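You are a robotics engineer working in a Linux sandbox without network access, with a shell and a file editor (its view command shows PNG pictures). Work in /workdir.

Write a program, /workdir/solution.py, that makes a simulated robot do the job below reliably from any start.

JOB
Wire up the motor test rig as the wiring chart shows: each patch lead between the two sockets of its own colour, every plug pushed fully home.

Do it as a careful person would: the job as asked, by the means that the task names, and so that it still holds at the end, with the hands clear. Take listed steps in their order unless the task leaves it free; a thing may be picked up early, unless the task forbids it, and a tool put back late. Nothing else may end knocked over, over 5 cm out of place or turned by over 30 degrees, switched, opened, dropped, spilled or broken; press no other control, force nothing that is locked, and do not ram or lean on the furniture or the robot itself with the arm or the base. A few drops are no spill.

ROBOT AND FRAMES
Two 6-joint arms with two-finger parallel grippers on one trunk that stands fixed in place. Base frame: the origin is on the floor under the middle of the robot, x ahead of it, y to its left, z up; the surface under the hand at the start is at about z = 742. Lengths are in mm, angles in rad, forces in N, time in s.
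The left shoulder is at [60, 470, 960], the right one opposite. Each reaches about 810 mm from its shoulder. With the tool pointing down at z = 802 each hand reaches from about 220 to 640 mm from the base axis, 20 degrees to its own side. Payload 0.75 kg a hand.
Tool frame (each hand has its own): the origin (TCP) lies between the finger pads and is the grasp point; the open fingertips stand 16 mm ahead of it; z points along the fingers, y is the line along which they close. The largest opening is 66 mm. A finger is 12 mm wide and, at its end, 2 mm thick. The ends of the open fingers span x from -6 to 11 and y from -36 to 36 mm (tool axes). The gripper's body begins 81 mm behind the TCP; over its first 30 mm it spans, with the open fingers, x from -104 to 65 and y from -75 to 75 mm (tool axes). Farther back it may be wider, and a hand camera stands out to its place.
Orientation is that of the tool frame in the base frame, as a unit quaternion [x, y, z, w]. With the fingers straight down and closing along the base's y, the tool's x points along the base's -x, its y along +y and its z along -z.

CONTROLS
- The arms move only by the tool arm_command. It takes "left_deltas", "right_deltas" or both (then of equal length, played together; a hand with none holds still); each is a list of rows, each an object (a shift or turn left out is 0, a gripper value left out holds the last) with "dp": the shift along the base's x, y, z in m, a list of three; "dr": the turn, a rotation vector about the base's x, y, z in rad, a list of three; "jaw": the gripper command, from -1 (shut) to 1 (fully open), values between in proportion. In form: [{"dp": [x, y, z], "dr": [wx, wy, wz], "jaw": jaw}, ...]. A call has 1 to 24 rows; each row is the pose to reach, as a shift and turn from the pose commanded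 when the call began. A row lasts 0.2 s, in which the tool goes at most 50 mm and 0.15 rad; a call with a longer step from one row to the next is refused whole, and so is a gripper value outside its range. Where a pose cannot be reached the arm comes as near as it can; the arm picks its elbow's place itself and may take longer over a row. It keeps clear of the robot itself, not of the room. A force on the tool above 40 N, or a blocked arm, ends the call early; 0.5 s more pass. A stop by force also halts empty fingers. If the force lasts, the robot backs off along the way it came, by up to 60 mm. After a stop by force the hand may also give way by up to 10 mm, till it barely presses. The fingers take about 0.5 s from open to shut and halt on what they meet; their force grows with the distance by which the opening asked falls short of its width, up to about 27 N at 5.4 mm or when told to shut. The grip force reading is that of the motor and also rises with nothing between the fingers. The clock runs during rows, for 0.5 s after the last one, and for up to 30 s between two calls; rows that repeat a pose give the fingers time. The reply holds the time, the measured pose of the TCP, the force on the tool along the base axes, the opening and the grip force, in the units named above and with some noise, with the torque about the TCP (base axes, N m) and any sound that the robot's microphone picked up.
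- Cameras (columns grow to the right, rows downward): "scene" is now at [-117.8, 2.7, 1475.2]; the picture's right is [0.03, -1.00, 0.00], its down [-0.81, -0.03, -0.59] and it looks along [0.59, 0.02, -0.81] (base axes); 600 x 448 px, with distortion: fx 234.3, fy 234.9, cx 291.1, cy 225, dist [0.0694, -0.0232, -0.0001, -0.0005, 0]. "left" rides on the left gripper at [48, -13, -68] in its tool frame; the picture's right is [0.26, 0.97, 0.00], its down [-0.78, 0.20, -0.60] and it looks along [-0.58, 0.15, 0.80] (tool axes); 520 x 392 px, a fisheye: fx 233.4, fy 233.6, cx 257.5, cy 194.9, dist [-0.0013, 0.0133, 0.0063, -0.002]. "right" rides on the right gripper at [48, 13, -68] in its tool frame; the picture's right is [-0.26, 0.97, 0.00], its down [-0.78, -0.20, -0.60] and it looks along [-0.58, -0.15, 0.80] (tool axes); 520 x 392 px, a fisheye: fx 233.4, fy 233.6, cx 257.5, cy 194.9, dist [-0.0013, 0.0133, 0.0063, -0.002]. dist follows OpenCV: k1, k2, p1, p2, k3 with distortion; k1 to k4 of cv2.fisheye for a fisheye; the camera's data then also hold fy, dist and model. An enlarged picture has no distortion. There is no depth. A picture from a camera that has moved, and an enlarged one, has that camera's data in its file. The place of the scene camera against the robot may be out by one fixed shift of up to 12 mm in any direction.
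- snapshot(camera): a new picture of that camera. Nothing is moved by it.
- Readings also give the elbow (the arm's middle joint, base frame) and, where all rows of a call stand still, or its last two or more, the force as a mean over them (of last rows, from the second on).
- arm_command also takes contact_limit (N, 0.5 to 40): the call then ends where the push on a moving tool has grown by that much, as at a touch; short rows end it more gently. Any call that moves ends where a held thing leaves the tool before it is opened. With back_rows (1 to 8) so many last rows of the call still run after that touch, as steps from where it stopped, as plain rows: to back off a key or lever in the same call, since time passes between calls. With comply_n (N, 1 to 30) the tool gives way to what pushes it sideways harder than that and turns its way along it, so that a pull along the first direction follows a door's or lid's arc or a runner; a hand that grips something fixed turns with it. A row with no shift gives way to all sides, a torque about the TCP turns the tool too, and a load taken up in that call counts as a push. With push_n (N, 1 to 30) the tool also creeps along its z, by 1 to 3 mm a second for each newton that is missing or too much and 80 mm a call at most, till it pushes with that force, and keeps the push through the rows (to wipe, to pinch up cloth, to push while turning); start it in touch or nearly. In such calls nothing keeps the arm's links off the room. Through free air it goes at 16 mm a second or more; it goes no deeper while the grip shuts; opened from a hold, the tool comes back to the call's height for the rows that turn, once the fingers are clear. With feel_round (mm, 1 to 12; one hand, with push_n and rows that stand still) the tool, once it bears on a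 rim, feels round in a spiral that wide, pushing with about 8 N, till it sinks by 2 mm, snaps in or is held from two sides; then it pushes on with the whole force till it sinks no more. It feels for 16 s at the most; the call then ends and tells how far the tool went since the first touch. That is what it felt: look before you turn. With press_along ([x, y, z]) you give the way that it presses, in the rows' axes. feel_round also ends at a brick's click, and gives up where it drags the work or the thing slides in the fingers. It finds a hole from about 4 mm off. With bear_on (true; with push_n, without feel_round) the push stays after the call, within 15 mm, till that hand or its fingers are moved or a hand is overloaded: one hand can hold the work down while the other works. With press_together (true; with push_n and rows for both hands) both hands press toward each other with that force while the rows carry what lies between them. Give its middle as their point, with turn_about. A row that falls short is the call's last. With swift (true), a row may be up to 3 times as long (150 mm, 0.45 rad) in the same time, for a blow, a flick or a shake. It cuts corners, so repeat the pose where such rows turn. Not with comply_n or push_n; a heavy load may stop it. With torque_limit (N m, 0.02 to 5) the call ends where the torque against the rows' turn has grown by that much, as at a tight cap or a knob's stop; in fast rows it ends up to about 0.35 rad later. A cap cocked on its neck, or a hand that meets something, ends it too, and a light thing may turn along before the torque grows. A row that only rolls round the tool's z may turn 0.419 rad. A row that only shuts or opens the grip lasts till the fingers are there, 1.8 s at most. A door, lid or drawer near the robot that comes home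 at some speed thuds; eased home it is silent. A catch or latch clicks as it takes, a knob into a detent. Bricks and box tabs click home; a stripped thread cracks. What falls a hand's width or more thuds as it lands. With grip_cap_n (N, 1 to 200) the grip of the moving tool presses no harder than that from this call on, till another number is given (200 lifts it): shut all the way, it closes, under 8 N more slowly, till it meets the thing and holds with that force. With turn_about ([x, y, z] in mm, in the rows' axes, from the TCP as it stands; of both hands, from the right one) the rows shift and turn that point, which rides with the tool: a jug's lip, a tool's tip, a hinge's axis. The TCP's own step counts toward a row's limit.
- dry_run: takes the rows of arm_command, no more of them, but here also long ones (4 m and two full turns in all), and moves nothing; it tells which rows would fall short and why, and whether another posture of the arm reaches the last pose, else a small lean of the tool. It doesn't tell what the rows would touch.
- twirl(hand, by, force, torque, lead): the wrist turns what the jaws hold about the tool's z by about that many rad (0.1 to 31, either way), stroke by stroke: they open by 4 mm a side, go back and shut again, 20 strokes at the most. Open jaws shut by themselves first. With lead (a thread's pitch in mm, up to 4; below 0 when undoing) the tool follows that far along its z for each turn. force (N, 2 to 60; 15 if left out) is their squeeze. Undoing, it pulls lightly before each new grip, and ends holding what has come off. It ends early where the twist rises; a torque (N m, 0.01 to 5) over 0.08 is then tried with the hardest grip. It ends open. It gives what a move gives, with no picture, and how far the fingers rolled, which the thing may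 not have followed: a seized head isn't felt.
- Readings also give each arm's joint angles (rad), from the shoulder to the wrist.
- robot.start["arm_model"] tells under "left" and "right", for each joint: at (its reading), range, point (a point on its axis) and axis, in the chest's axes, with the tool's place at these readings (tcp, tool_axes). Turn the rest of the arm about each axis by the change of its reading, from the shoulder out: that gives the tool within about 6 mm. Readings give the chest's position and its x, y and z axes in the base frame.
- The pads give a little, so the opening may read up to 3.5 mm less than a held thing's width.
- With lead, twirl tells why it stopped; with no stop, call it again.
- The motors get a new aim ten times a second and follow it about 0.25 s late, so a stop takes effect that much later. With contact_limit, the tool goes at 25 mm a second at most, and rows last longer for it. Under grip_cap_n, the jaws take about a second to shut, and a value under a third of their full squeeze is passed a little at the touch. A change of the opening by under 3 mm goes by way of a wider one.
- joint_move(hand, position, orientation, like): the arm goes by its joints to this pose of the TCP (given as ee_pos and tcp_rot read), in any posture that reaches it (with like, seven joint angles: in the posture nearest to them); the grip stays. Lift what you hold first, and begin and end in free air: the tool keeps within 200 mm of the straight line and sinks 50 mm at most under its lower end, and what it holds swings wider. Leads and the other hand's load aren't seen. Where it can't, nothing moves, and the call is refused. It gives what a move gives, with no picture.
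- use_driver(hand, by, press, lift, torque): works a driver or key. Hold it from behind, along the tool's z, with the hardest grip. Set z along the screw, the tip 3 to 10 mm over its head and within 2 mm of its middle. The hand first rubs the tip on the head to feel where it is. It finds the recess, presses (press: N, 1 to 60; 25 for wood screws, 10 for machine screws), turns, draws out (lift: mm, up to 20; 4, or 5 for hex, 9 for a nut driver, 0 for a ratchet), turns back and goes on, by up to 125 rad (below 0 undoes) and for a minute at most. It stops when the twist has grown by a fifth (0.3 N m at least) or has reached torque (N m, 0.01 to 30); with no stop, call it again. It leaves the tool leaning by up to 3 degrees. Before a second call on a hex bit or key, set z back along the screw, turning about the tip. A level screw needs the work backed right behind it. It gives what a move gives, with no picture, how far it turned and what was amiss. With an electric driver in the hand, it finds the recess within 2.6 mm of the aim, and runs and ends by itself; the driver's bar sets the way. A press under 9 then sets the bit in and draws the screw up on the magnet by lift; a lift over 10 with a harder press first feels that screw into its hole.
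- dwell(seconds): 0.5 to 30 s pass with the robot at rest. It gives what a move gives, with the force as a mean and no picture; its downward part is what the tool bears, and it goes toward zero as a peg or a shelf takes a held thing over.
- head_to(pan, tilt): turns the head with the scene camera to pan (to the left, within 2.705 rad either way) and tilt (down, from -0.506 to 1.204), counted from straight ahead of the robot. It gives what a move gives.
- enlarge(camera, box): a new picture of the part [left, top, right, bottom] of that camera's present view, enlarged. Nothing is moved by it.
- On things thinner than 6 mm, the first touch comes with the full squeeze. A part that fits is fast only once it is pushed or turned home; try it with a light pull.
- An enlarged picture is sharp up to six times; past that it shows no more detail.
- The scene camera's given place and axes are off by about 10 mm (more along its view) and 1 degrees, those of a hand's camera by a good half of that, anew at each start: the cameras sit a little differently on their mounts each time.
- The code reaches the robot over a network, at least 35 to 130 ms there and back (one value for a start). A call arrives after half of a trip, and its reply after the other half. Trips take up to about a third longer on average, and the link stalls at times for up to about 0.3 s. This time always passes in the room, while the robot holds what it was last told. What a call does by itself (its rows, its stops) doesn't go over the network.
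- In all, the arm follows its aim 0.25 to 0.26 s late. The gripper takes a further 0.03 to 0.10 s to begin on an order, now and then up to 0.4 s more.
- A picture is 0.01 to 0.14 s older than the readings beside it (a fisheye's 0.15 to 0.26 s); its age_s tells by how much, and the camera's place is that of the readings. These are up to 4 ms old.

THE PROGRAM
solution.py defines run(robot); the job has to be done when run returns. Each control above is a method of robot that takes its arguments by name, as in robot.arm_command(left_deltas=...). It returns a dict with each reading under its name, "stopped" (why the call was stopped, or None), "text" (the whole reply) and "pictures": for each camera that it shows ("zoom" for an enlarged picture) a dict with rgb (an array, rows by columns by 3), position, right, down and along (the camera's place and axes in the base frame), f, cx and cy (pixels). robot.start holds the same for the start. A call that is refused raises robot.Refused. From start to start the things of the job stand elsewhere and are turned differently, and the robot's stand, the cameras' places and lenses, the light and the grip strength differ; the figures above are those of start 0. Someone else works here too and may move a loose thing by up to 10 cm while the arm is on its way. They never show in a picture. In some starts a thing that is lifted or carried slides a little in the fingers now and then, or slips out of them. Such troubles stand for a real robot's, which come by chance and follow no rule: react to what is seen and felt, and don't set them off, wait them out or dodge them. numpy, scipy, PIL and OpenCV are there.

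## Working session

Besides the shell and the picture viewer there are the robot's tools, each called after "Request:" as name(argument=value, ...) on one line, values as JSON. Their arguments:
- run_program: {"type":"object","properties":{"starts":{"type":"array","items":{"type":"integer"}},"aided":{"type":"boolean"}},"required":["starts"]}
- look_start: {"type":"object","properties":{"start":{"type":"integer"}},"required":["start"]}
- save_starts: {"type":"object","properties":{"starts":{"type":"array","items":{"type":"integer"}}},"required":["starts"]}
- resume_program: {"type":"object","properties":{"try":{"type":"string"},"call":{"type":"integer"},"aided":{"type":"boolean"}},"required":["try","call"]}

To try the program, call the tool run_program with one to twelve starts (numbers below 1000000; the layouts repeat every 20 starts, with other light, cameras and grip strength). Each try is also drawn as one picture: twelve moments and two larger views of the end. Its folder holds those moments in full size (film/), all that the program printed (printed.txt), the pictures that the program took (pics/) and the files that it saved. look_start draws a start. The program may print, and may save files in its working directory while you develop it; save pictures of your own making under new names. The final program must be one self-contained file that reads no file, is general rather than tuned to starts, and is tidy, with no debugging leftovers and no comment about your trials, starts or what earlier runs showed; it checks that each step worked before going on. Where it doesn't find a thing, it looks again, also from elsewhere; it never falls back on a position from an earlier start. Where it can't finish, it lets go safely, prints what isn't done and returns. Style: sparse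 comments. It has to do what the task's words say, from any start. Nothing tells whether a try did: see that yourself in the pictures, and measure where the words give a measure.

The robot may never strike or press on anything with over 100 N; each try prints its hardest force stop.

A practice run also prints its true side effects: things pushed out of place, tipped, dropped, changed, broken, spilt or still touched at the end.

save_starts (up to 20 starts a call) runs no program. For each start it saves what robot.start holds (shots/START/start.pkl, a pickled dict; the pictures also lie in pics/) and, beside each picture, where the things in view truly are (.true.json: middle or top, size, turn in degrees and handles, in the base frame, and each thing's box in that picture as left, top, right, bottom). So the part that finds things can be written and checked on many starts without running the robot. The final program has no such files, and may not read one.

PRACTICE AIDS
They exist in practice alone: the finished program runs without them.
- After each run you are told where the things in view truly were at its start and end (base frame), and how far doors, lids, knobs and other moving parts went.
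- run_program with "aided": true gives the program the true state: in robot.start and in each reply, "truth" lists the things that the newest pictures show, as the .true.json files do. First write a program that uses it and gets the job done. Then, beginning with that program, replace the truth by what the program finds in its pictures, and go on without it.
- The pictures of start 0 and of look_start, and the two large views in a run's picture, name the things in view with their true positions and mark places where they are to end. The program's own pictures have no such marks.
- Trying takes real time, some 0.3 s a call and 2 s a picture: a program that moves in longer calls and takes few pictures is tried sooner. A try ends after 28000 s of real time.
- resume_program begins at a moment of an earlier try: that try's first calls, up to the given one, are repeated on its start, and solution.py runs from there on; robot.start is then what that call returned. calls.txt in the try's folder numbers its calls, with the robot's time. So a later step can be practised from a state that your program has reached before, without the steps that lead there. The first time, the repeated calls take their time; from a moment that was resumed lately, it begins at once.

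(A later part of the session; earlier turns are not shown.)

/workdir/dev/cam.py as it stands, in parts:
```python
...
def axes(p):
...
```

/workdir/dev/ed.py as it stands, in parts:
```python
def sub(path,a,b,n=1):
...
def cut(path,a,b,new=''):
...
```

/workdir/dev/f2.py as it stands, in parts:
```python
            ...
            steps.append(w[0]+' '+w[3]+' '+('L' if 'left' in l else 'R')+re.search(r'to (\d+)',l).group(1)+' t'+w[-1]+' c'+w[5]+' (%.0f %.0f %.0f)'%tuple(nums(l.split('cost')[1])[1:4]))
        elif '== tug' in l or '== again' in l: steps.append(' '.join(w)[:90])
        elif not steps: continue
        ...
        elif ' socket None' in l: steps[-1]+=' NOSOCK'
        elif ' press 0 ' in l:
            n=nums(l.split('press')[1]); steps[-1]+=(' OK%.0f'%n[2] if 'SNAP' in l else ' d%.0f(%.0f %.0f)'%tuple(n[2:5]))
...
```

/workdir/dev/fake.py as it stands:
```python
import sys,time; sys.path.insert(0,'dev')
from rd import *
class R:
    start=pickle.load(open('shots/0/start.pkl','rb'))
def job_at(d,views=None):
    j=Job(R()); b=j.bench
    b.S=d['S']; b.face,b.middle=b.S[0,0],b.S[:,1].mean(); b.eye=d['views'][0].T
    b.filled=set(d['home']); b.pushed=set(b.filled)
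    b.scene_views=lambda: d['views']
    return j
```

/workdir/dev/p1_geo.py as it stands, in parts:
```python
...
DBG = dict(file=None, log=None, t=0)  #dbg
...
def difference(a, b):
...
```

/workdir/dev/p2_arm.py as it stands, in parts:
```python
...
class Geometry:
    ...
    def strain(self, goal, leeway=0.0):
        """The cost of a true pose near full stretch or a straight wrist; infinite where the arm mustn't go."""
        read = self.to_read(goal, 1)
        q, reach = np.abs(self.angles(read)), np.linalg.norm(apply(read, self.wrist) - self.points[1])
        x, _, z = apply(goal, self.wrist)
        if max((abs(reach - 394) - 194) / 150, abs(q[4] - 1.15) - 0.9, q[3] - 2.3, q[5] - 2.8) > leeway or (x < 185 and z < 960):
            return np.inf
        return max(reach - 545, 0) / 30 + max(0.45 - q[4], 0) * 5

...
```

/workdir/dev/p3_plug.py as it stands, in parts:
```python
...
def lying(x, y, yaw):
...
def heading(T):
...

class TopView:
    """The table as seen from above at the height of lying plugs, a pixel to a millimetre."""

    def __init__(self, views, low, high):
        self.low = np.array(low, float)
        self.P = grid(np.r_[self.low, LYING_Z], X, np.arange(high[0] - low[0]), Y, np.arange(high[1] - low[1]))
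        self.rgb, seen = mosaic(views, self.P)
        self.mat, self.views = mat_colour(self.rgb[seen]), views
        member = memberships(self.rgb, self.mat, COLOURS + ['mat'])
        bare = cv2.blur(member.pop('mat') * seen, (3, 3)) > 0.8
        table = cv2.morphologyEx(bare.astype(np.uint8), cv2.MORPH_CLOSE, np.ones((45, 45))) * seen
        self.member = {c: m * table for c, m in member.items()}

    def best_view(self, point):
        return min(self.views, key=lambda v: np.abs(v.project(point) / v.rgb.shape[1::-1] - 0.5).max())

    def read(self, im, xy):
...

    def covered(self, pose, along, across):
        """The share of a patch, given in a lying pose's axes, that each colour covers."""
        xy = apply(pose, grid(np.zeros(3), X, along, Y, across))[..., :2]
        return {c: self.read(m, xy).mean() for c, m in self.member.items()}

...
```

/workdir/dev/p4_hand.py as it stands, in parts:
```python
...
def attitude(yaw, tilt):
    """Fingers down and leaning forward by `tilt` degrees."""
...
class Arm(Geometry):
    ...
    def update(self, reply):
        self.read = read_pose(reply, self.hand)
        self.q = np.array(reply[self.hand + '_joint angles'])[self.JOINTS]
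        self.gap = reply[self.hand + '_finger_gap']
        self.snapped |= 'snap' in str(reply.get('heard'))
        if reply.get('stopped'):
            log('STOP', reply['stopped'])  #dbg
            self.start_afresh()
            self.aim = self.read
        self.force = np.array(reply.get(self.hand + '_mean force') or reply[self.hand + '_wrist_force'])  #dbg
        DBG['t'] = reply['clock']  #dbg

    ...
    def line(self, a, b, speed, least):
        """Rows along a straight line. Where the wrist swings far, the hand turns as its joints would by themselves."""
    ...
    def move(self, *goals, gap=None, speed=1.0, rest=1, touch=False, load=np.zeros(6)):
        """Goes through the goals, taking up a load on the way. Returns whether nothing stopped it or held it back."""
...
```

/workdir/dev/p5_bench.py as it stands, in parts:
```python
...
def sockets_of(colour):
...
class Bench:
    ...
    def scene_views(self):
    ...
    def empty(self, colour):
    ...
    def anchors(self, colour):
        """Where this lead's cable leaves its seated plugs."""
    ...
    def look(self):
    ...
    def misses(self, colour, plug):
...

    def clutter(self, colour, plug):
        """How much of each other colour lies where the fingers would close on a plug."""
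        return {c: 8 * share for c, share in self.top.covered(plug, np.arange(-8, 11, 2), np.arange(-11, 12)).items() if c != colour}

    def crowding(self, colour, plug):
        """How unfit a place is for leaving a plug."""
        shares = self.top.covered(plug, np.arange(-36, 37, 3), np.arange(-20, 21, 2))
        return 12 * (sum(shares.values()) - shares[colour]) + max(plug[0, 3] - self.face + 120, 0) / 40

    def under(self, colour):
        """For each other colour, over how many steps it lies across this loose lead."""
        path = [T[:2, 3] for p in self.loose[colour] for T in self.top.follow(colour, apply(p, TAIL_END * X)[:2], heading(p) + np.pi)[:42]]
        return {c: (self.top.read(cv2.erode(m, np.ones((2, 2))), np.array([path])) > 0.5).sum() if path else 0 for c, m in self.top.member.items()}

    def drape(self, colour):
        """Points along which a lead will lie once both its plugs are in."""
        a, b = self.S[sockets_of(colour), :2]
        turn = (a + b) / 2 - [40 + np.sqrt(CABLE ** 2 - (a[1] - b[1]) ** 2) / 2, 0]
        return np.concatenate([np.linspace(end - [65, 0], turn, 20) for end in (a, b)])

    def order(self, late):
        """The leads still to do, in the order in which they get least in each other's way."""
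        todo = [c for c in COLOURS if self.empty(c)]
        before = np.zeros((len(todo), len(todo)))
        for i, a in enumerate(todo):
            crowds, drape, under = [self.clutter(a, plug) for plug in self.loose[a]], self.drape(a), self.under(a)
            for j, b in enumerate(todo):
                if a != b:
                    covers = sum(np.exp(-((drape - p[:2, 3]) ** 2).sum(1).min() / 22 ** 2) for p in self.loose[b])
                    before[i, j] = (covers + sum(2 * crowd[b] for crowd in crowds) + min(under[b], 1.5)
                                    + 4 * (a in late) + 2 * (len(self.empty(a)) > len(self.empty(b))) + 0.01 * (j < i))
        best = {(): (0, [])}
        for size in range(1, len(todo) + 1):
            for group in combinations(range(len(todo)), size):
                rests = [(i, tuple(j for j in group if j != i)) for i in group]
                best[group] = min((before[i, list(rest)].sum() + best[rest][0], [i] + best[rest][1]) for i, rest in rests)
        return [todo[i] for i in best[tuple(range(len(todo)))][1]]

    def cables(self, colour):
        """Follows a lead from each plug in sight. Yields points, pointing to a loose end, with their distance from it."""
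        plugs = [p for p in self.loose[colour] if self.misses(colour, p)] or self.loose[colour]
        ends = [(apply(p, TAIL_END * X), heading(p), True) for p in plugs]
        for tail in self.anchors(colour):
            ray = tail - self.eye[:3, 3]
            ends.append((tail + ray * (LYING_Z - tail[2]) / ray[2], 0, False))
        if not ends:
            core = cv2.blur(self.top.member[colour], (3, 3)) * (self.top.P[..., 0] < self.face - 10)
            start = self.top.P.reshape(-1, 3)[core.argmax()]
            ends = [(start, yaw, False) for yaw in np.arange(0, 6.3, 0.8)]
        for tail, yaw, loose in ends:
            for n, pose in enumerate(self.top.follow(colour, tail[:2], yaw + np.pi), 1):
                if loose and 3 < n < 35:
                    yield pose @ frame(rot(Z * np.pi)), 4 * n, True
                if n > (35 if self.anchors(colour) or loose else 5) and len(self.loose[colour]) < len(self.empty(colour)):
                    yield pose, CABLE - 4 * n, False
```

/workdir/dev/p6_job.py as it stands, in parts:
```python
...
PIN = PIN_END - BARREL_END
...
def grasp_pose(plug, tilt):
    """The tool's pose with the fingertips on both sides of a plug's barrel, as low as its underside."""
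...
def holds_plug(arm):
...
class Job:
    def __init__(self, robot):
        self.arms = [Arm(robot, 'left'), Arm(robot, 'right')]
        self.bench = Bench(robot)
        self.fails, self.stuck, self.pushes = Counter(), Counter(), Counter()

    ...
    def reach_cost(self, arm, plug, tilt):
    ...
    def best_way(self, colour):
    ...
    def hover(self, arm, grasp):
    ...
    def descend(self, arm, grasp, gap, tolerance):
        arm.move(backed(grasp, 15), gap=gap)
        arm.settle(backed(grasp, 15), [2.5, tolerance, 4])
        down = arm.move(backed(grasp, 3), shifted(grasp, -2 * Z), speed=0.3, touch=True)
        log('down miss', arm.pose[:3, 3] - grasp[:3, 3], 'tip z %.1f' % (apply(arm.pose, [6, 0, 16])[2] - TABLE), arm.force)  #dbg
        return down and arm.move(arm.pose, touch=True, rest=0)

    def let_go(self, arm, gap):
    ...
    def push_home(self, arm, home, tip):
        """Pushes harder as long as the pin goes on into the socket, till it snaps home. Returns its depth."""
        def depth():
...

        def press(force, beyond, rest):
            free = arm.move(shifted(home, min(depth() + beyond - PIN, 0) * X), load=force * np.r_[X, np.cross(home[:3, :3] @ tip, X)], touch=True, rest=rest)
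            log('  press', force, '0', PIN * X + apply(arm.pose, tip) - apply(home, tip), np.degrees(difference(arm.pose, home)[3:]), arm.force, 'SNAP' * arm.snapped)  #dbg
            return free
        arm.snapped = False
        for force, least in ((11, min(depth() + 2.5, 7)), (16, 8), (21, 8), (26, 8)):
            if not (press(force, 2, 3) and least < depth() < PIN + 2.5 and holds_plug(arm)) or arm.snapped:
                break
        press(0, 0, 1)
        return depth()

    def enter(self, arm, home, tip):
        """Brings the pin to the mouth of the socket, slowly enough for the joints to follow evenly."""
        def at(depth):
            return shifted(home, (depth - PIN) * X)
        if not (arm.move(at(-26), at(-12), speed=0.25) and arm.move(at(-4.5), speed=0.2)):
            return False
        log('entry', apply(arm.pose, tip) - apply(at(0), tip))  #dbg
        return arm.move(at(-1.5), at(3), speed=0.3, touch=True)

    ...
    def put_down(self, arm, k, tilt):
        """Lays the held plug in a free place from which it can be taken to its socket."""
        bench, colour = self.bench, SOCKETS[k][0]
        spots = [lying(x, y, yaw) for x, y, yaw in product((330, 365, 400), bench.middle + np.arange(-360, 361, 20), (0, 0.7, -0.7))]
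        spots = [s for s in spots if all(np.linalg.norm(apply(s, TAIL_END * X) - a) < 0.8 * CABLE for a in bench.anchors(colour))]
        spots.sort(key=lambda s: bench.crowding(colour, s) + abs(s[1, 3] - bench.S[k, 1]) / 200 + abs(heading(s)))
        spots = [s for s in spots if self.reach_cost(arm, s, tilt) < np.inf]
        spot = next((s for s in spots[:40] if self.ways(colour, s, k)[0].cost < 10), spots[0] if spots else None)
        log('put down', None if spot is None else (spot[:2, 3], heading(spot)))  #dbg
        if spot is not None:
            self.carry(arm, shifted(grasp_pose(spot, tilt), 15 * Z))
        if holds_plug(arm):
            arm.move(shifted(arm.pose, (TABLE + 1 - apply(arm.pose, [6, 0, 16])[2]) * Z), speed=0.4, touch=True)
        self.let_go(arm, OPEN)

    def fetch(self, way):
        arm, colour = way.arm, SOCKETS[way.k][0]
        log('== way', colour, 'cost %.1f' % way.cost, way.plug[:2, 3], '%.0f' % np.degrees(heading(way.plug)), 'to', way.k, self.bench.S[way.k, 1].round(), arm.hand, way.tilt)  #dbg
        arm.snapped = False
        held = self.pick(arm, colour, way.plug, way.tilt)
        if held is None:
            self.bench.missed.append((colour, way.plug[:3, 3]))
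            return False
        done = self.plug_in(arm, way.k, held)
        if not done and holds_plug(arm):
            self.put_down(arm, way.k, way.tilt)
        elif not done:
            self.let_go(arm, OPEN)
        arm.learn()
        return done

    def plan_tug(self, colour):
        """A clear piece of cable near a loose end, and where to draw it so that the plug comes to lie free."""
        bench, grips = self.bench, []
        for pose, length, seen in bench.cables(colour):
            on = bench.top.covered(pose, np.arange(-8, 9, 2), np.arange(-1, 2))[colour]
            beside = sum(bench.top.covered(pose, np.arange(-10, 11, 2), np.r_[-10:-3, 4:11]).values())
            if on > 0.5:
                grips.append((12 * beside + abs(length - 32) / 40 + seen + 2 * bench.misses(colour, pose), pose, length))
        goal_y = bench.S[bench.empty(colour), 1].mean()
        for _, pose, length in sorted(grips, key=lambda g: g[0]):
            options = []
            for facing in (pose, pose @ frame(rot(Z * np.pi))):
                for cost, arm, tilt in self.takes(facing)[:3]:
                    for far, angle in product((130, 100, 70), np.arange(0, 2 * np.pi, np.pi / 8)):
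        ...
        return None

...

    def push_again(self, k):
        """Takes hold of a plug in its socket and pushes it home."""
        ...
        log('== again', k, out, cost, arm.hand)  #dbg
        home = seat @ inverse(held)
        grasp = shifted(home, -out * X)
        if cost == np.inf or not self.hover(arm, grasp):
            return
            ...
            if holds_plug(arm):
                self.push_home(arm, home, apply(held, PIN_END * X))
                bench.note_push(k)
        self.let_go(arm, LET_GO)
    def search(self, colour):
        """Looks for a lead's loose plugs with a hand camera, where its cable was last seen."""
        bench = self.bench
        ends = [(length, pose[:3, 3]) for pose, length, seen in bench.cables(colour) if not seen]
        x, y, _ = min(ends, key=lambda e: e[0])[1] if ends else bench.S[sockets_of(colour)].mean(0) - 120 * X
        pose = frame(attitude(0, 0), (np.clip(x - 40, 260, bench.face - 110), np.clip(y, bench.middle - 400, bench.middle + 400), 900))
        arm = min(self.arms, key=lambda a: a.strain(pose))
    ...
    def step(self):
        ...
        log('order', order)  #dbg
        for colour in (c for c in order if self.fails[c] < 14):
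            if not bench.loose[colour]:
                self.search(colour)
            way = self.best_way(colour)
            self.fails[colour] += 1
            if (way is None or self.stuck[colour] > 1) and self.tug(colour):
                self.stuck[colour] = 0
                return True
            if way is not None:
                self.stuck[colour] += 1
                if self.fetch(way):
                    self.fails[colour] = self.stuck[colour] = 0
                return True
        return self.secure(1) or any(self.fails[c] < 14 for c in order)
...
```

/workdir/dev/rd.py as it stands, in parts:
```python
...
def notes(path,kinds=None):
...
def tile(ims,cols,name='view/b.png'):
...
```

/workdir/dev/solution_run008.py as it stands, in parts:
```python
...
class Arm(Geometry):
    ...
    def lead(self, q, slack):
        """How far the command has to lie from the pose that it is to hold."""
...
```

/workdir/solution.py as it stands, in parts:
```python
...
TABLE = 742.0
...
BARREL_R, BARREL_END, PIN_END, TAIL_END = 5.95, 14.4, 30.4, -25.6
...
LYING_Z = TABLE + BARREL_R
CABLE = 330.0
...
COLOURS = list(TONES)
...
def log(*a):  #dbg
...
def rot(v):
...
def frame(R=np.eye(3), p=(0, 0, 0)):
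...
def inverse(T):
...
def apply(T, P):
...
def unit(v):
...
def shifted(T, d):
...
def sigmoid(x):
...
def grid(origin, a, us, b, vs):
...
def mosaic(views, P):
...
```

View /workdir/view/b.png

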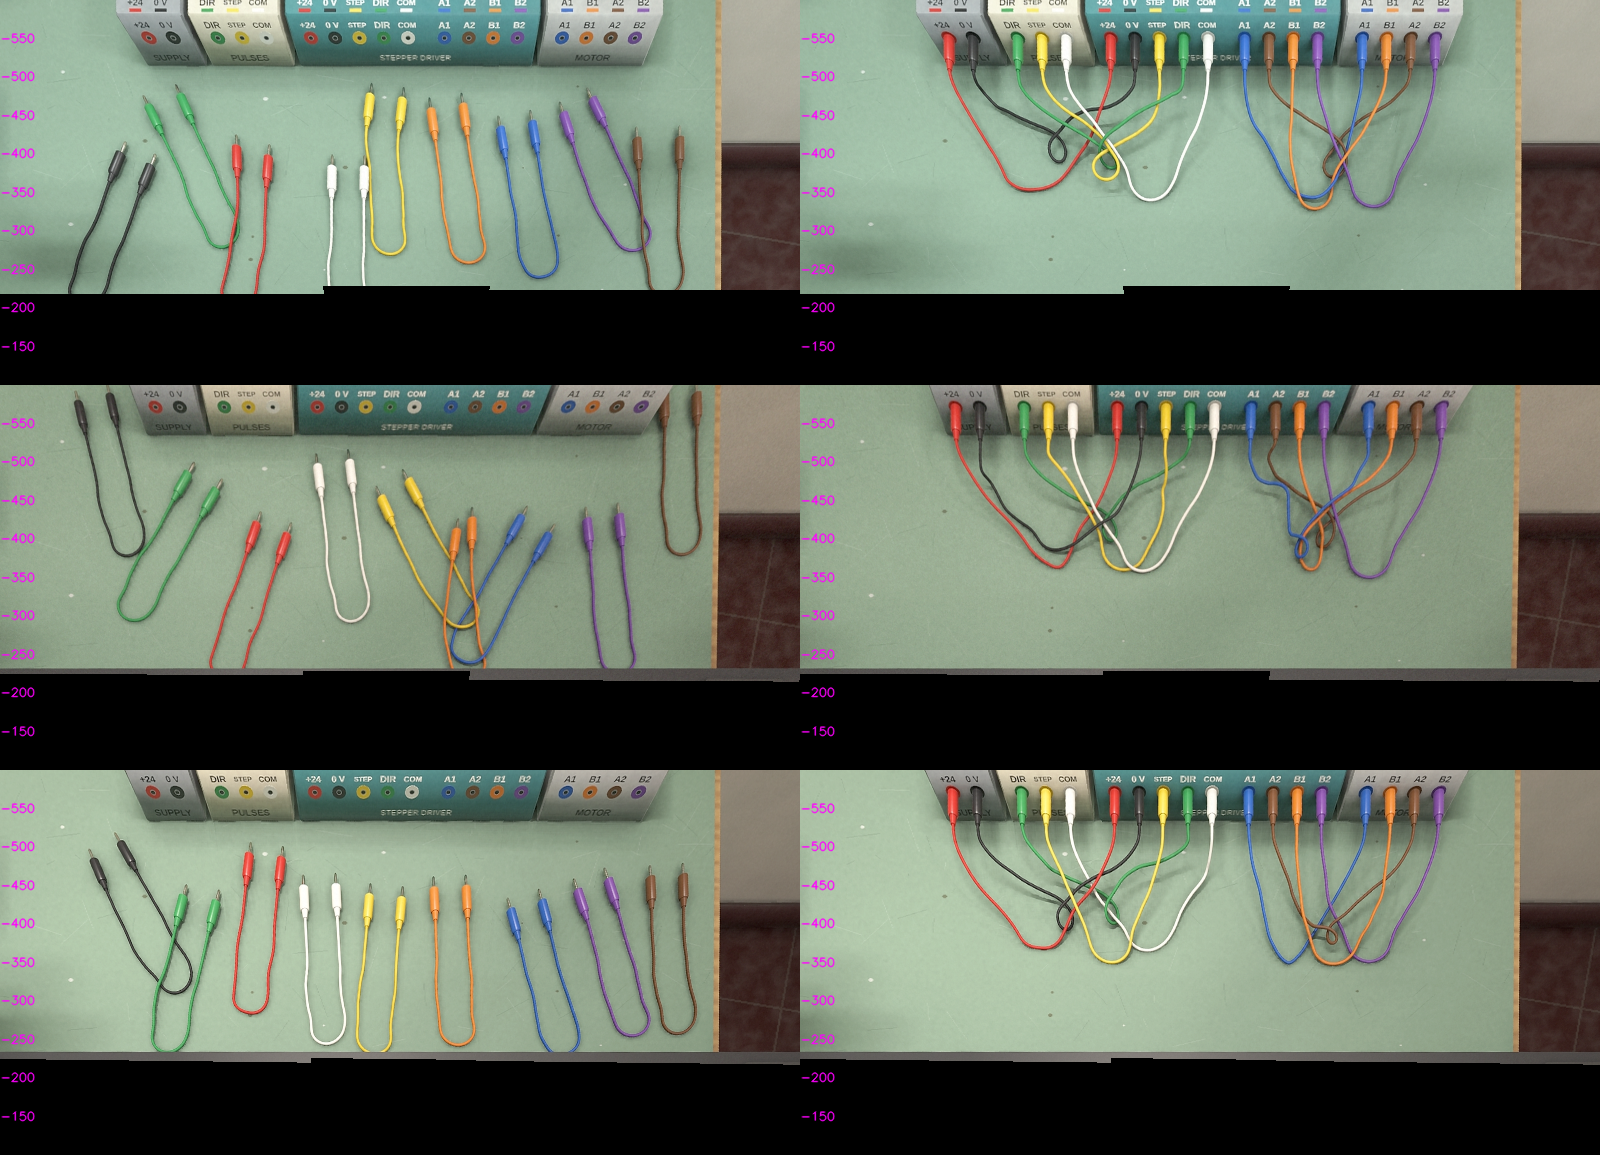

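```bash
cd /workdir && cat > dev/m4.py <<'E'
import sys; sys.path.insert(0,'dev')
from rd import *
for run in sys.argv[1:]:
    N=list(notes(run,('move',)))
    for i,(k,t,d) in enumerate(N):
        if d['reply']['stopped'] and not N[i-1][2]['reply']['stopped'] and not N[i+1][2]['reply']['stopped']:
            print(run[-11:],'%.0f'%t,d['reply']['stopped'][17:150])
            for k2,t2,e in N[i:i+4]:
                h=e['hand']; r=e['reply']
                print('     %.1f'%t2,'miss',difference(e['goal'],e['read'])[:3].round(1),'row',(np.array(e['rows'][-1]['dp'])*1000).round(1),'F',r[h+'_wrist_force'],'gap',r[h+'_finger_gap'])
E
python3 dev/m4.py runs/015_start2[24] runs/015_start26 runs/014_start25 | head -90
```

```text
015_start22 840 (left hand): the held thing left the tool; the commanded pose is now the measured one
     840.0 miss [  47.1 -228.5  -20.5] row [  53.  -280.3   38.9] F [3.8, -3.4, -3.3] gap 0.0
     842.3 miss [-2.3 -1.8 -7.7] row [ -6.5 -23.9  52.3] F [-0.4, 1.8, -3.9] gap 20.9
     845.9 miss [-1.5  2.7 -2.2] row [-57.5 223.2  84.8] F [5.1, -0.9, 0.6] gap 20.9
     852.1 miss [-0.  -0.9 -0.9] row [  49.5 -143.6 -162.4] F [0.8, -1.0, 2.8] gap 20.9
015_start24 128 (left hand): the arm was blocked; the commanded pose is now the measured one
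     128.3 miss [-2.4 -1.6 -0.7] row [19.7 16.3  4.1] F [2.1, -0.7, 0.4] gap 9.9
     129.5 miss [-1.6 -0.7 -0.9] row [  0.9 -10.3  14.2] F [-6.2, 11.3, -4.9] gap 9.9
     131.8 miss [ -4.1   7.8 -18.7] row [-20.6  13.9  52.8] F [5.8, -7.0, -3.5] gap 17.1
     135.9 miss [-1.   0.2  1.5] row [-133.8  492.5   73.3] F [3.3, -1.8, -0.5] gap 21.1
015_start24 657 (right hand): the force on the tool passed its limit at 40 N (the readings are from after the stop); the commanded pose is now the me
     656.6 miss [  2.1   1.7 -12.6] row [  0.3  -0.1 -29.2] F [-2.8, -3.2, 6.3] gap 22.3
     659.2 miss [-5.6 -5.  -8.5] row [-2.5  3.2 62.8] F [3.0, 2.1, -2.1] gap 22.0
     663.1 miss [-3.2 -1.3 -5.9] row [-145.8 -318.4  117.1] F [4.8, 1.3, 0.3] gap 20.8
     668.3 miss [ 2.1 -2.1  0. ] row [ 135.8  312.9 -147.6] F [1.7, 0.9, 1.3] gap 20.8
015_start26 868 (right hand): the arm was blocked; the commanded pose is now the measured one
     868.5 miss [-1.2  1.  -0.7] row [ 22.7 -19.3   4.4] F [2.6, 1.8, -0.5] gap 9.9
     869.6 miss [-0.3  0.6 -1.5] row [ 6.8  4.7 15.7] F [-7.6, -11.8, -6.2] gap 9.9
     873.0 miss [ -3.3  -8.4 -20.8] row [-27.3 -11.7  51.9] F [7.7, 10.0, -2.6] gap 16.8
     877.4 miss [0.2 2.  1.4] row [-174.3 -533.5   65.7] F [3.5, 1.0, 0.8] gap 20.8
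015_start26 1317 (left hand): the arm was blocked; the commanded pose is now the measured one
     1316.6 miss [ 0.2  0.7 -0.6] row [12.5 12.2  6. ] F [-1.1, 3.0, -0.7] gap 10.6
     1317.7 miss [ 0.2  0.9 -0.7] row [ 7.8 -3.7 24.1] F [5.1, -7.6, -8.3] gap 10.6
     1320.0 miss [ -5.9   7.1 -14.9] row [-25.1  -5.4  48.6] F [5.9, -6.1, -2.1] gap 17.5
     1323.8 miss [-1.6 -1.3 -4.4] row [-169.   431.8   78. ] F [3.5, -1.5, 1.2] gap 20.5
015_start26 1365 (right hand): the arm was blocked; the commanded pose is now the measured one
     1364.6 miss [-1.4  0.4 -1.6] row [ 14.6 -15.6 -10.7] F [-4.4, -4.0, 0.8] gap 9.9
     1365.8 miss [-1.2 -0.1 -2.4] row [ 5.7  3.9 11.4] F [-7.3, -6.7, -1.4] gap 9.9
     1368.5 miss [ -6.2  -7.3 -16.9] row [-26.9  -3.   52.6] F [6.3, 8.3, -2.2] gap 17.2
     1372.5 miss [-0.7  1.3 -3.7] row [-174.  -458.7   77.6] F [4.5, 0.6, -0.3] gap 21.1
014_start25 170 (left hand): the held thing left the tool; the commanded pose is now the measured one
     170.3 miss [74.3 -5.5  6.2] row [61.5  7.3 10.4] F [-1.6, 3.5, 2.6] gap 0.0
     172.6 miss [-5.2  8.7 -6.6] row [ 0.1  8.8 52.7] F [2.8, -3.8, -3.2] gap 21.1
     176.6 miss [-0.   0.4  1.9] row [ 41.  331.6 127.8] F [-0.3, -1.5, -3.6] gap 21.1
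     181.4 miss [ 0.1 -2.4 -1.2] row [  30.5 -130.5 -144.7] F [0.8, 0.8, 2.6] gap 21.1
014_start25 433  (left hand): the arm was blocked; the commanded pose is now the measured one
     432.7 miss [-65.5 -22.5 -22.3] row [-124.3  -49.6    8.2] F [5.6, 1.5, -1.3] gap 2.4
     435.3 miss [-13.9   1.4  -7.3] row [-10.3   1.   50.6] F [20.1, -2.9, -9.5] gap 13.9
     438.2 miss [17.5  4.2  0.7] row [ -1.5 243.5 112.9] F [-0.5, -1.4, -3.7] gap 20.9
     443.6 miss [1.6 1.1 2.7] row [  68.  -269.7 -145.9] F [0.4, -0.8, 2.6] gap 20.9
014_start25 477 (left hand): the arm was blocked; the commanded pose is now the measured one
     477.4 miss [-20.7 -31.6   6.6] row [ -5.2 -19.8   2.7] F [2.0, 6.3, -0.1] gap 10.1
     479.8 miss [-15.2 -26.7   0.1] row [ -5.8 -34.7  17.1] F [-15.9, 24.4, 2.3] gap 10.1
     481.2 miss [ -4.  -30.1   3.8] row [40.9 20.6  9.6] F [-0.6, 1.6, 2.4] gap 10.1
     482.6 miss [ -3.7 -31.4   4.7] row [45.6 -0.7 28.6] F [-1.2, 1.2, 2.3] gap 10.1
014_start25 682 (left hand): the force on the tool passed its limit at 40 N (the readings are from after the stop); the commanded pose is now the mea
     682.0 miss [ 0.8 -0.1  0.4] row [ 8.2  2.2 10.5] F [-1.9, -0.1, 4.4] gap 10.6
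     683.2 miss [0.2 0.1 0.1] row [10.5 -3.7 18. ] F [-4.5, 0.8, -12.3] gap 10.6
     685.0 miss [-9.1 -0.3 -5.2] row [-40.4  -4.  -13.7] F [25.5, -3.3, -10.7] gap 10.1
     686.9 miss [-16.2   0.1  -7.6] row [6.4 4.1 9.2] F [21.8, -2.6, -13.0] gap 9.8
014_start25 688 (left hand): the held thing left the tool; the commanded pose is now the measured one
     688.5 miss [-8.9  2.3 -7.9] row [-18.5  -8.5  -1.3] F [-3.4, 0.2, 0.0] gap 0.0
     690.9 miss [-8.  -0.1 -8. ] row [ 2.5 -3.4 59.5] F [-0.3, 0.7, -2.8] gap 21.1
     693.1 miss [-7.   2.8 -8.3] row [-127.2  123.5   88.5] F [3.8, -1.7, 0.9] gap 21.1
     698.0 miss [-1.3 -1.3  1.5] row [  66.9  -30.6 -152.5] F [0.8, 0.1, 1.8] gap 21.1
014_start25 822 (right hand): the arm was blocked; the commanded pose is now the measured one
     822.5 miss [-2.1 -0.2  0.1] row [ 20.4 -16.1   4.7] F [0.6, 1.1, 2.9] gap 10.1
     823.7 miss [ 0.3 -0.4 -1.6] row [ 7.5  3.4 14.3] F [-6.3, -6.9, -6.7] gap 10.1
     826.4 miss [ -6.3  -5.8 -19.4] row [-21.1  -6.1  58. ] F [7.9, 7.9, -1.9] gap 17.0
     830.4 miss [-3.1  0.2 -8.3] row [-152.7 -483.6   79.9] F [3.9, 1.2, 0.2] gap 21.1
```

```bash
cd /workdir && cat > dev/g3.py <<'E'
import sys; sys.path.insert(0,'dev')
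from fake import *
DBG['log']=open('/dev/null','w')
ims=[]
for a in sys.argv[1:]:
    run,i=a.split(':'); d=list(notes('runs/'+run,('look',)))[int(i)][2]
    b=job_at(d).bench; top=TopView(b.scene_views(),(230,b.middle-400),(560,b.middle+400))
    for ker in (1,3):
        im=np.zeros(top.rgb.shape,np.float32)+90
        for c,m in top.member.items():
            if ker>1: m=cv2.morphologyEx(m,cv2.MORPH_OPEN,cv2.getStructuringElement(cv2.MORPH_CROSS,(3,3)))
            col=dict(red=(255,0,0),green=(0,200,0),yellow=(255,255,0),orange=(255,140,0),blue=(0,80,255),purple=(200,0,255),brown=(0,255,255),black=(0,0,0),white=(255,255,255))[c]
            im=im*(1-m[...,None])+m[...,None]*np.array(col)
        ims.append(im[::-1,::-1].astype(np.uint8).copy())
tile(ims,2)
E
python3 dev/g3.py 015_start24:8 015_start26:25 015_start27:15 015_start22:10
```

```text
(no output)
```

View /workdir/view/b.png

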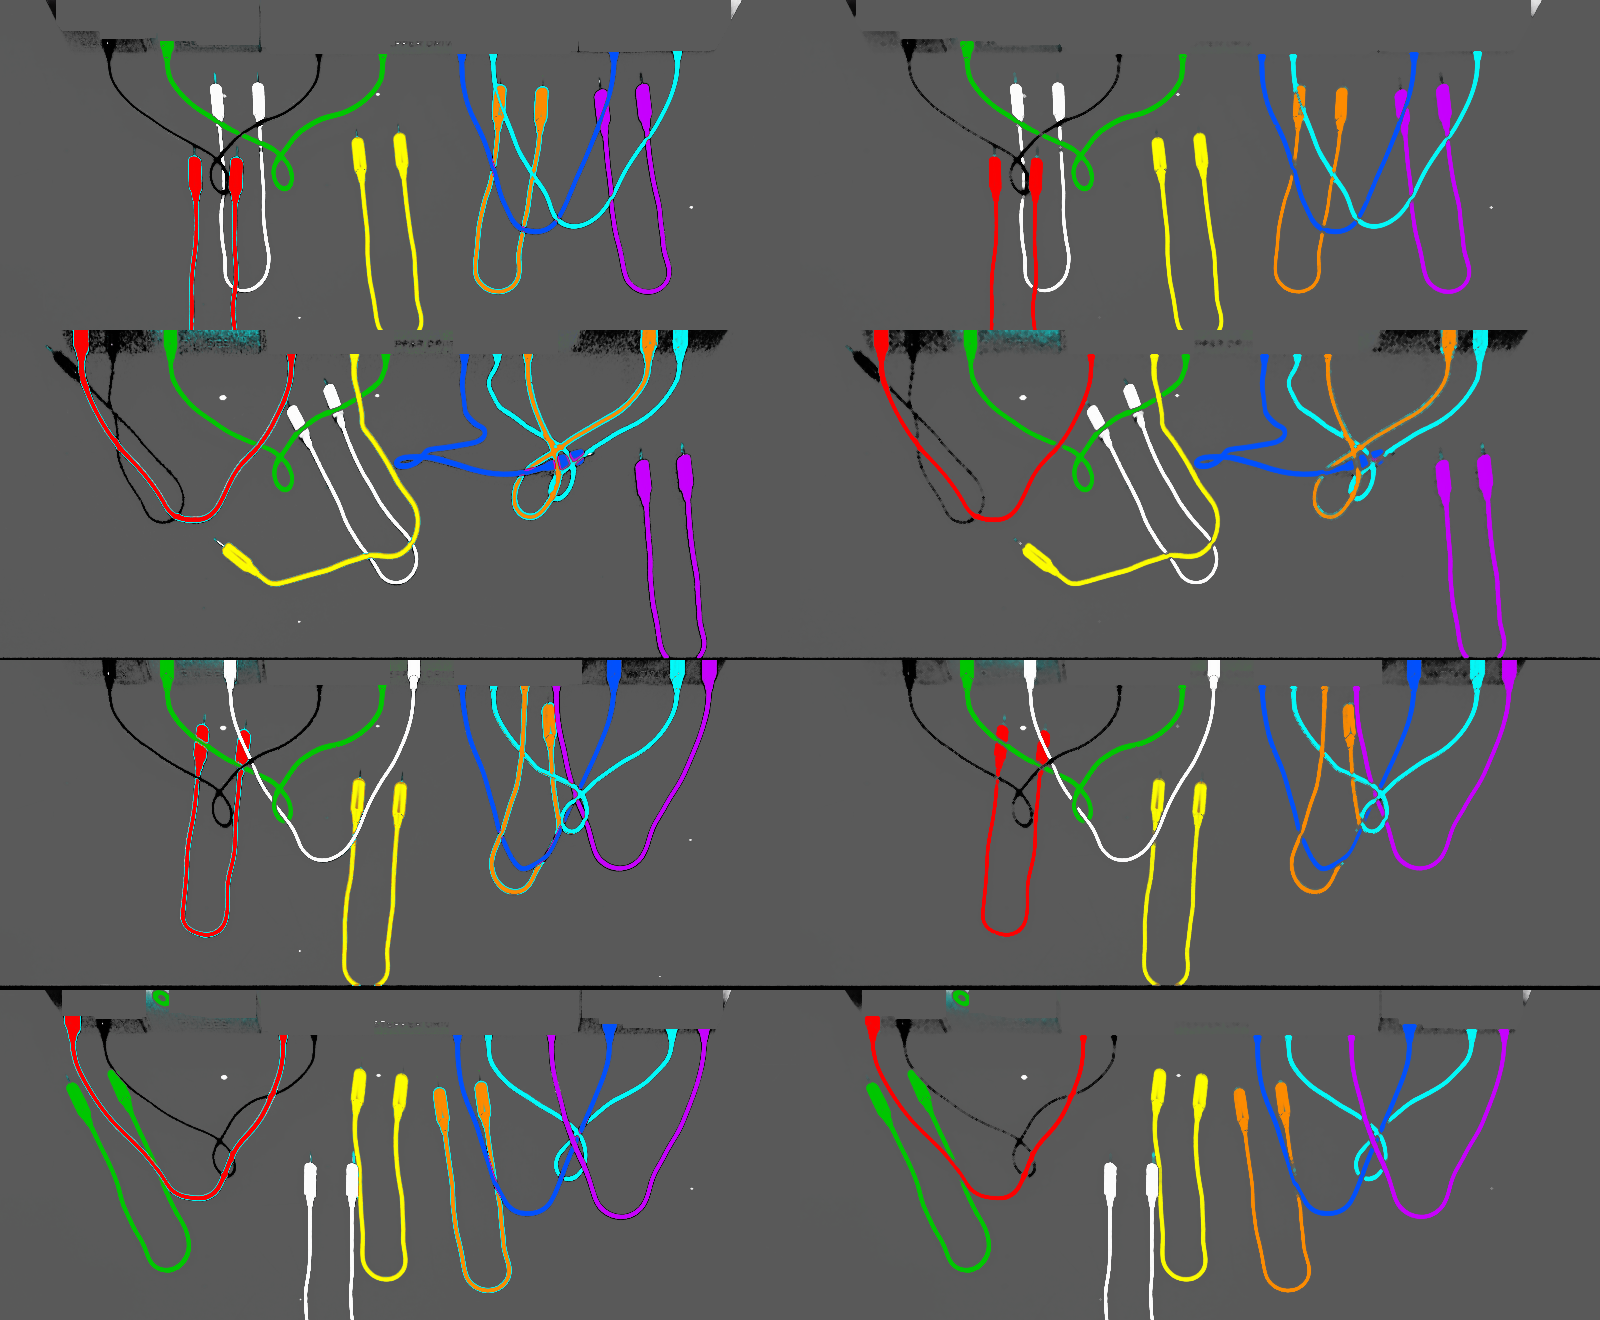

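```bash
cd /workdir && cp solution.py dev/old/solution_015.py && python3 - <<'E'
import sys; sys.path.insert(0,'dev')
from ed import *
sub('p4_hand.py','''            self.aim = self.read
''','')
sub('p2_arm.py','(x < 185 and z < 960)','(x < 198 and z < 960)')
# top view
sub('p3_plug.py','''        self.member = {c: m * table for c, m in member.items()}
''','''        self.member = {c: m * table for c, m in member.items()}
        self.solid = {c: cv2.morphologyEx(m, cv2.MORPH_OPEN, np.ones((2, 2))) for c, m in self.member.items()}
        self.leads = sum(self.solid.values())
''')
cut('p3_plug.py','    def covered(self','CHAMFER','''    def covered(self, im, pose, along, across):
        """The mean of a map over a patch that is given in a lying pose's axes."""
        return self.read(im, apply(pose, grid(np.zeros(3), X, along, Y, across))[..., :2]).mean()

    def follow(self, colour, xy, yaw):
        """Follows a cable in steps of 4 mm, also under others. Returns lying poses that point the way that it goes on."""
        path, turns, blind = [], np.linspace(-0.6, 0.6, 13), 0
        while len(path) < CABLE / 4 + 5 and blind < 8:
            ways = np.c_[np.cos(yaw + turns), np.sin(yaw + turns)]
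            score = self.read(self.solid[colour], xy + np.arange(3, 18, 2)[:, None] * ways[:, None]) @ np.linspace(0.2, 0.05, 8)
            best = np.argmax(score - 0.2 * turns ** 2)
            blind = blind + 1 if score[best] < 0.12 else 0
            xy, yaw = xy + 4 * ways[best], yaw + turns[best]
            path.append(lying(*xy, yaw))
        return path[:len(path) - blind]


''')
sub('p3_plug.py','''class TopView:''','''def dragged(plug, grip, pull):
    """Where a plug comes to lie when a point of its cable is drawn along."""
    place = plug[:2, 3]
    length = np.linalg.norm(place - grip[:2])
    for head in np.linspace(grip, grip + pull, 6)[1:, :2]:
        way = unit(place - head)
        place = head + length * way
    return lying(*place, np.arctan2(way[1], way[0]))


class TopView:''')
cut('p5_bench.py','    def clutter(self','    def order(self','''    def clutter(self, colour, plug):
        """How much of each other colour lies where the fingers would close on a plug."""
        return {c: 8 * self.top.covered(m, plug, np.arange(-12, 11, 2), np.arange(-12, 13)) for c, m in self.top.solid.items() if c != colour}

    def overhung(self, colour, plug):
        return sum(share for c, share in self.clutter(colour, plug).items() if self.anchors(c)) > 0.3

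    def drapes(self, plug):
        """For each lead, how surely it will hang over this place once both its plugs are in."""
        a, b = self.S[[sockets_of(c) for c in COLOURS], 1].T
        width = (a - b) / 2 * (1 - (max(self.face - plug[0, 3], 0) / 180) ** 2)
        return dict(zip(COLOURS, sigmoid((width + 18 - np.abs(plug[1, 3] - (a + b) / 2)) / 6)))

    def crowding(self, colour, plug):
        """How unfit a place is for leaving a plug."""
        leads, own = (self.top.covered(m, plug, np.arange(-36, 37, 3), np.arange(-20, 21, 2)) for m in (self.top.leads, self.top.solid[colour]))
        hung = max(share for c, share in self.drapes(plug).items() if c != colour)
        return (12 * (leads - own) + 1.5 * hung + max(plug[0, 3] - self.face + 160, 0) / 40 + max(315 - plug[0, 3], 0) / 20
                + 1.2 * (1 - plug[0, 0]) + abs(plug[1, 3] - self.S[self.empty(colour), 1].mean()) / 300)

    def cable(self, colour, plug):
        return self.top.follow(colour, apply(plug, TAIL_END * X)[:2], heading(plug) + np.pi)

    def under(self, colour):
        """For each other colour, over how many steps it lies across this loose lead."""
        path = [T[:2, 3] for plug in self.loose[colour] for T in self.cable(colour, plug)[:42]]
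        return {c: (self.top.read(m, np.array([path])) > 0.6).sum() if path else 0 for c, m in self.top.solid.items()}

''')
sub('p5_bench.py','''            crowds, drape, under = [self.clutter(a, plug) for plug in self.loose[a]], self.drape(a), self.under(a)
''','''            crowds, under = [self.clutter(a, plug) for plug in self.loose[a]], self.under(a)
''')
sub('p5_bench.py','''                    covers = sum(np.exp(-((drape - p[:2, 3]) ** 2).sum(1).min() / 22 ** 2) for p in self.loose[b])
''','''                    covers = sum(self.drapes(p)[a] * max(p[0, 3] - self.face + 190, 0) / 120 for p in self.loose[b])
''')
cut('p5_bench.py','    def cables(self',None,'''    def trace(self, colour):
        """Follows a lead toward a loose end from its seated plug, or else from where it shows best.
        Returns points of it with their distance from that end."""
        for tail in self.anchors(colour):
            ray = tail - self.eye[:3, 3]
            path = self.top.follow(colour, (tail + ray * (LYING_Z - tail[2]) / ray[2])[:2], np.pi)
            return [(pose, CABLE + 20 - 4 * n) for n, pose in enumerate(path)]
        core = cv2.blur(self.top.solid[colour], (3, 3)) * (self.top.P[..., 0] < self.face - 10)
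        start = self.top.P.reshape(-1, 3)[core.argmax(), :2]
        path = max((self.top.follow(colour, start, yaw) for yaw in np.arange(0, 6.3, 0.8)), key=len)
        return [(pose, 4 * (len(path) - n)) for n, pose in enumerate(path)]

    def guess_plug(self, colour):
        """Where a loose plug that doesn't show may lie: beyond the last that is seen of its cable."""
        for pose, length in self.trace(colour)[-1:]:
            return pose @ frame(p=min(length - TAIL_END, 60) * X)
        return lying(self.face - 120, self.S[sockets_of(colour), 1].mean(), 0)

    def handholds(self, colour, plug):
        """Points by which a loose plug's cable can be taken, as (cost, pose, distance from the plug)."""
        points = [(pose, 4 * n) for n, pose in enumerate(self.cable(colour, plug), 1)]
        if self.anchors(colour) or not self.loose[colour]:
            points += self.trace(colour)
        for pose, length in points[::2]:
            if 12 < length < 180 and self.top.covered(self.top.member[colour], pose, np.arange(-8, 9, 2), np.arange(-1, 2)) > 0.45:
                near, far = (self.top.covered(self.top.leads, pose, np.arange(-n, n + 1, 2), np.r_[-n:-3, 4:n + 1]) for n in (11, 22))
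                yield 15 * (near + far) + abs(length - 90) / 100 + 1.5 * self.misses(colour, pose), pose, length

    def pulls(self, colour, plug):
        """Ways to draw a plug into the open by its cable, as (cost, grip, pull, where the plug comes to lie)."""
        others = self.top.leads - self.top.solid[colour]
        for cost, pose, length in self.handholds(colour, plug):
            grip = pose[:3, 3]
            for far, angle in product((40, 70, 100, 130), np.arange(0, 2 * np.pi, np.pi / 8)):
                path = lying(*grip[:2], angle)
                end = apply(path, far * X)
                slack = all(np.linalg.norm(end - a) < CABLE - length - 25 for a in self.anchors(colour))
                if slack and 225 < end[0] < self.face - 60 and abs(end[1] - self.middle) < 380 and path[:3, 0] @ unit(plug[:3, 3] - grip) < 0.1:
                    rest = dragged(plug, grip, end - grip)
                    swept = self.top.covered(others, path, np.arange(0, far + 10, 2), np.arange(-14, 15, 2)) * far / 4
                    yield cost + swept + self.crowding(colour, rest), pose, end - grip, rest
''')
# job
sub('p6_job.py','self.fails, self.stuck, self.pushes = Counter(), Counter(), Counter()','self.fails, self.stuck, self.moves, self.pushes = (Counter() for _ in range(4))')
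sub('p6_job.py','''        log('down miss',''','''        high = arm.pose[2, 3] - grasp[2, 3]
        if down and high > 1.5:
            arm.move(shifted(grasp, -(2 + high) * Z), speed=0.3, touch=True)
        log('down miss',''')
cut('p6_job.py','        def press(force','    def enter(','''        def press(force, beyond, rest):
            goal = shifted(home, max(min(depth() + beyond - PIN, 0), depth() - PIN) * X)
            free = arm.move(goal, load=force * np.r_[X, np.cross(home[:3, :3] @ tip, X)], touch=True, rest=rest)
            log('  press', force, '0', PIN * X + apply(arm.pose, tip) - apply(home, tip), np.degrees(difference(arm.pose, home)[3:]), arm.force, 'SNAP' * arm.snapped)  #dbg
            return free
        arm.snapped = False
        for force, least in ((11, min(depth() + 2.5, 7)), (16, 8), (21, 8), (26, 8)):
            if not (press(force, 2, 3) and least < depth() < PIN + 2.5 and holds_plug(arm)) or arm.snapped:
                break
        press(2, 0, 1)
        return depth()

''')
cut('p6_job.py','        spots.sort(key=lambda s: bench.crowding','        spots = [s for s in spots if self.reach','''        spots.sort(key=lambda s: bench.crowding(colour, s))
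''')
sub('p6_job.py','''            self.put_down(arm, way.k, way.tilt)
''','''            self.put_down(arm, way.k, way.tilt)
            self.stuck[colour] -= way.cost > 10
''')
cut('p6_job.py','    def plan_tug','    def push_again','''    def plan_tug(self, colour, plug):
        """The best pull on a plug's cable that an arm can make and that leaves the plug better placed."""
        bench, best, takes = self.bench, (np.inf, None), {}
        limit = bench.crowding(colour, plug) - 0.5 + 1.5 * (self.fails[colour] > 0)
        for cost, pose, pull, rest in sorted(bench.pulls(colour, plug), key=lambda o: o[0])[:400]:
            if cost > best[0]:
                break
            if bench.crowding(colour, rest) > limit:
                continue
            if id(pose) not in takes:
                takes[id(pose)] = [(facing, *take) for facing in (pose, pose @ frame(rot(Z * np.pi))) for take in self.takes(facing)]
            for facing, dear, arm, tilt in sorted(takes[id(pose)], key=lambda t: t[1]):
                if self.reach_cost(arm, shifted(facing, pull), tilt) < np.inf:
                    direct = any(w.cost < 10 for k in bench.empty(colour) for w in self.ways(colour, rest, k))
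                    best = min(best, (cost + dear / 2 + 2 * (not direct), (arm, facing, tilt, pull, rest)), key=lambda o: o[0])
                    break
        return best[1]

    def tug(self, colour, plug):
        """Draws a plug into the open by its cable. Returns whether there was a way to try it."""
        plan = self.plan_tug(colour, plug)
        if plan is None:
            log('no tug', colour)  #dbg
            return False
        arm, place, tilt, pull, rest = plan
        log('== tug', colour, place[:3, 3], pull, arm.hand, tilt, 'plug', plug[:2, 3], 'to', rest[:2, 3])  #dbg
        grasp = grasp_pose(place @ frame(p=3 * X), tilt)
        self.bench.missed.append((colour, place[:3, 3]))
        if self.hover(arm, grasp):
            if self.descend(arm, grasp, 16, 2):
                arm.grip(0)
                log('tug grip', arm.gap, 'tip z %.1f' % (apply(arm.pose, [6, 0, 16])[2] - TABLE))  #dbg
                for part in np.linspace(0, pull, int(np.linalg.norm(pull) / 20) + 2):
                    if not (0.6 < arm.gap < 4.5 and arm.move(shifted(grasp, part + 6 * Z), rest=0, touch=True)):
                        break
                log('tugged', arm.gap, arm.pose[:3, 3] - grasp[:3, 3], arm.force)  #dbg
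            self.let_go(arm, 16)
        return True

    def make_room(self, colour):
        """Draws back a loose plug over which this lead is going to hang. Returns whether there was one."""
        bench = self.bench
        plugs = [(c, p) for c in COLOURS for p in bench.loose[c] if c != colour and p[0, 3] > bench.face - 135 and bench.drapes(p)[colour] > 0.5]
        for other, plug in sorted(plugs, key=lambda o: o[1][0, 3]):
            self.moves[other] += 1
            if self.moves[other] < 4 and self.tug(other, plug):
                return True
        return False

''')
sub('p6_job.py','''                self.push_home(arm, home, apply(held, PIN_END * X))
''','''                self.push_home(arm, shifted(arm.pose, out * X), apply(held, PIN_END * X))
''')
sub('p6_job.py','''        home = seat @ inverse(held)
        grasp = shifted(home, -out * X)
''','''        grasp = shifted(seat @ inverse(held), -out * X)
''')
cut('p6_job.py','        ends = [(length, pose[:3, 3])','        pose = frame(attitude(0, 0)','''        x, y, _ = bench.guess_plug(colour)[:3, 3]
''')
cut('p6_job.py','        for colour in (c for c in order if self.fails','            if way is not None:','''        for colour in (c for c in order if self.fails[c] < 14):
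            if self.make_room(colour):
                return True
            if not bench.loose[colour]:
                self.search(colour)
            way, plugs = self.best_way(colour), bench.loose[colour] or [bench.guess_plug(colour)]
            self.fails[colour] += 1
            plug = way.plug if way else plugs[self.fails[colour] % len(plugs)]
            buried = self.stuck[colour] > 1 or (self.fails[colour] % 4 and bench.overhung(colour, plug))
            if (way is None or buried) and self.tug(colour, plug):
                self.stuck[colour] = 0
                return True
''')
s=open('dev/f2.py').read().replace("' press 0 '","' press 2 '").replace("' '.join(w)[:90]","' '.join(w)[:110]")
open('dev/f2.py','w').write(s)
E
python3 build.py; cat > dev/g4.py <<'E'
import sys; sys.path.insert(0,'dev')
from fake import *
DBG['log']=open('/dev/null','w')
# planned tugs: g4.py run:idx[:colour]
ims=[]
for a in sys.argv[1:]:
    run,i,*cs=a.split(':'); d=list(notes('runs/'+run,('look',)))[int(i)][2]
    j=job_at(d); b=j.bench; b.look(); mid=b.middle
    P=grid(np.array([560,mid+420,LYING_Z]),-X,np.arange(0,350,1.0),-Y,np.arange(0,800,1.0))
    im=np.clip(255*(mosaic(d['views'],P)[0]/255)**0.8,0,255).astype(np.uint8).copy()
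    px=lambda p:(int(mid+420-p[1]),int(560-p[0]))
    order=b.order([]); todo=[]
    if cs:
        for c in cs: j.fails[c]=1; todo+=[(c,p) for p in b.loose[c] or [b.guess_plug(c)]]
    else:
        for n,c in enumerate(order):
            todo+=[(c,p) for p in b.loose[c] if p[0,3]>b.face-135 and any(b.drapes(p)[o]>0.5 for o in order[:n])][:1]
    for c,p in todo:
        t=time.time(); plan=j.plan_tug(c,p); t=time.time()-t
        if plan is None: print(a,c,'none %.1fs'%t); cv2.drawMarker(im,px(p[:2,3]),(255,0,255),1,20,2); continue
        arm,pl,tilt,pull,rest=plan; print(a,c,p[:2,3].round(),arm.hand,tilt,pl[:2,3].round(),pull[:2].round(),rest[:2,3].round(),'%.1fs'%t)
        cv2.circle(im,px(pl[:2,3]),7,(255,0,255),2); cv2.line(im,px(pl[:2,3]),px(pl[:2,3]+pull[:2]),(255,0,255),2)
        cv2.arrowedLine(im,px(apply(rest,-25*X)),px(apply(rest,30*X)),(0,0,0),2); cv2.circle(im,px(p[:2,3]),10,(0,0,0),1)
    cv2.putText(im,a+' '+' '.join(c[:3] for c in order),(5,342),0,0.6,(255,255,255),1,cv2.LINE_AA); ims.append(im)
tile(ims,2)
E
python3 dev/g4.py 015_start22:0 015_start24:0 015_start26:0 015_start27:0 014_start20:0 014_start21:0 014_start23:0 014_start25:0
```

```text
1448 lines
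015_start22:0 orange [449. -27.] right 15 [348. -42.] [-92.  38.] [356. -21.] 1.2s
015_start22:0 green [462. 336.] left 22 [384. 301.] [-130.    0.] [339. 311.] 0.3s
015_start24:0 red [383. 134.] left 30 [242. 138.] [-15. -37.] [365. 132.] 0.1s
015_start24:0 orange [ 453. -170.] right 30 [ 322. -150.] [-92.  92.] [ 345. -124.] 0.2s
015_start24:0 yellow [403.  12.] left 15 [294.   3.] [-65. -27.] [336.   0.] 1.2s
015_start26:0 orange [ 412. -188.] right 30 [ 271. -197.] [-38.  92.] [ 357. -170.] 0.1s
015_start26:0 yellow [440. -77.] right 15 [ 341. -122.] [-92.  38.] [358. -87.] 1.1s
015_start27:0 white [434.  87.] left 30 [324.  86.] [-92.  38.] [339. 101.] 0.2s
015_start27:0 green [415. 205.] left 22 [293. 236.] [-65. -27.] [354. 210.] 0.1s
015_start27:0 orange [ 433. -124.] right 30 [ 323. -129.] [-92. -38.] [ 337. -141.] 0.2s
015_start27:0 yellow [422.   4.] left 22 [345.  12.] [-65. -27.] [357.  -1.] 1.5s
014_start20:0 white [448.  63.] left 22 [331.  73.] [-92. -92.] [345.  32.] 0.6s
014_start20:0 green [433. 207.] left 30 [366. 189.] [-92.  38.] [342. 214.] 0.2s
014_start20:0 orange [ 442. -112.] right 30 [ 328. -139.] [-92.  38.] [ 352. -113.] 0.2s
014_start20:0 yellow [415. -24.] right 15 [297. -34.] [-65.  27.] [349. -21.] 1.0s
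014_start21:0 orange [ 416. -250.] right 30 [ 299. -243.] [-71.  71.] [ 334. -223.] 0.2s
014_start21:0 yellow [ 410. -123.] right 30 [ 333. -114.] [-65. -27.] [ 344. -128.] 0.1s
014_start23:0 yellow [440. -56.] right 15 [334. -28.] [-100.    0.] [343. -40.] 1.2s
014_start23:0 green [400. 171.] left 30 [338. 171.] [-65. -27.] [333. 159.] 0.1s
014_start23:0 orange [ 411. -184.] right 30 [ 294. -174.] [-65.  27.] [ 344. -173.] 0.2s
014_start25:0 white [381. 136.] left 30 [264. 120.] [-37. -15.] [343. 129.] 0.1s
014_start25:0 orange [431. -22.] right 15 [324. -43.] [-92.  38.] [340. -20.] 0.9s
```

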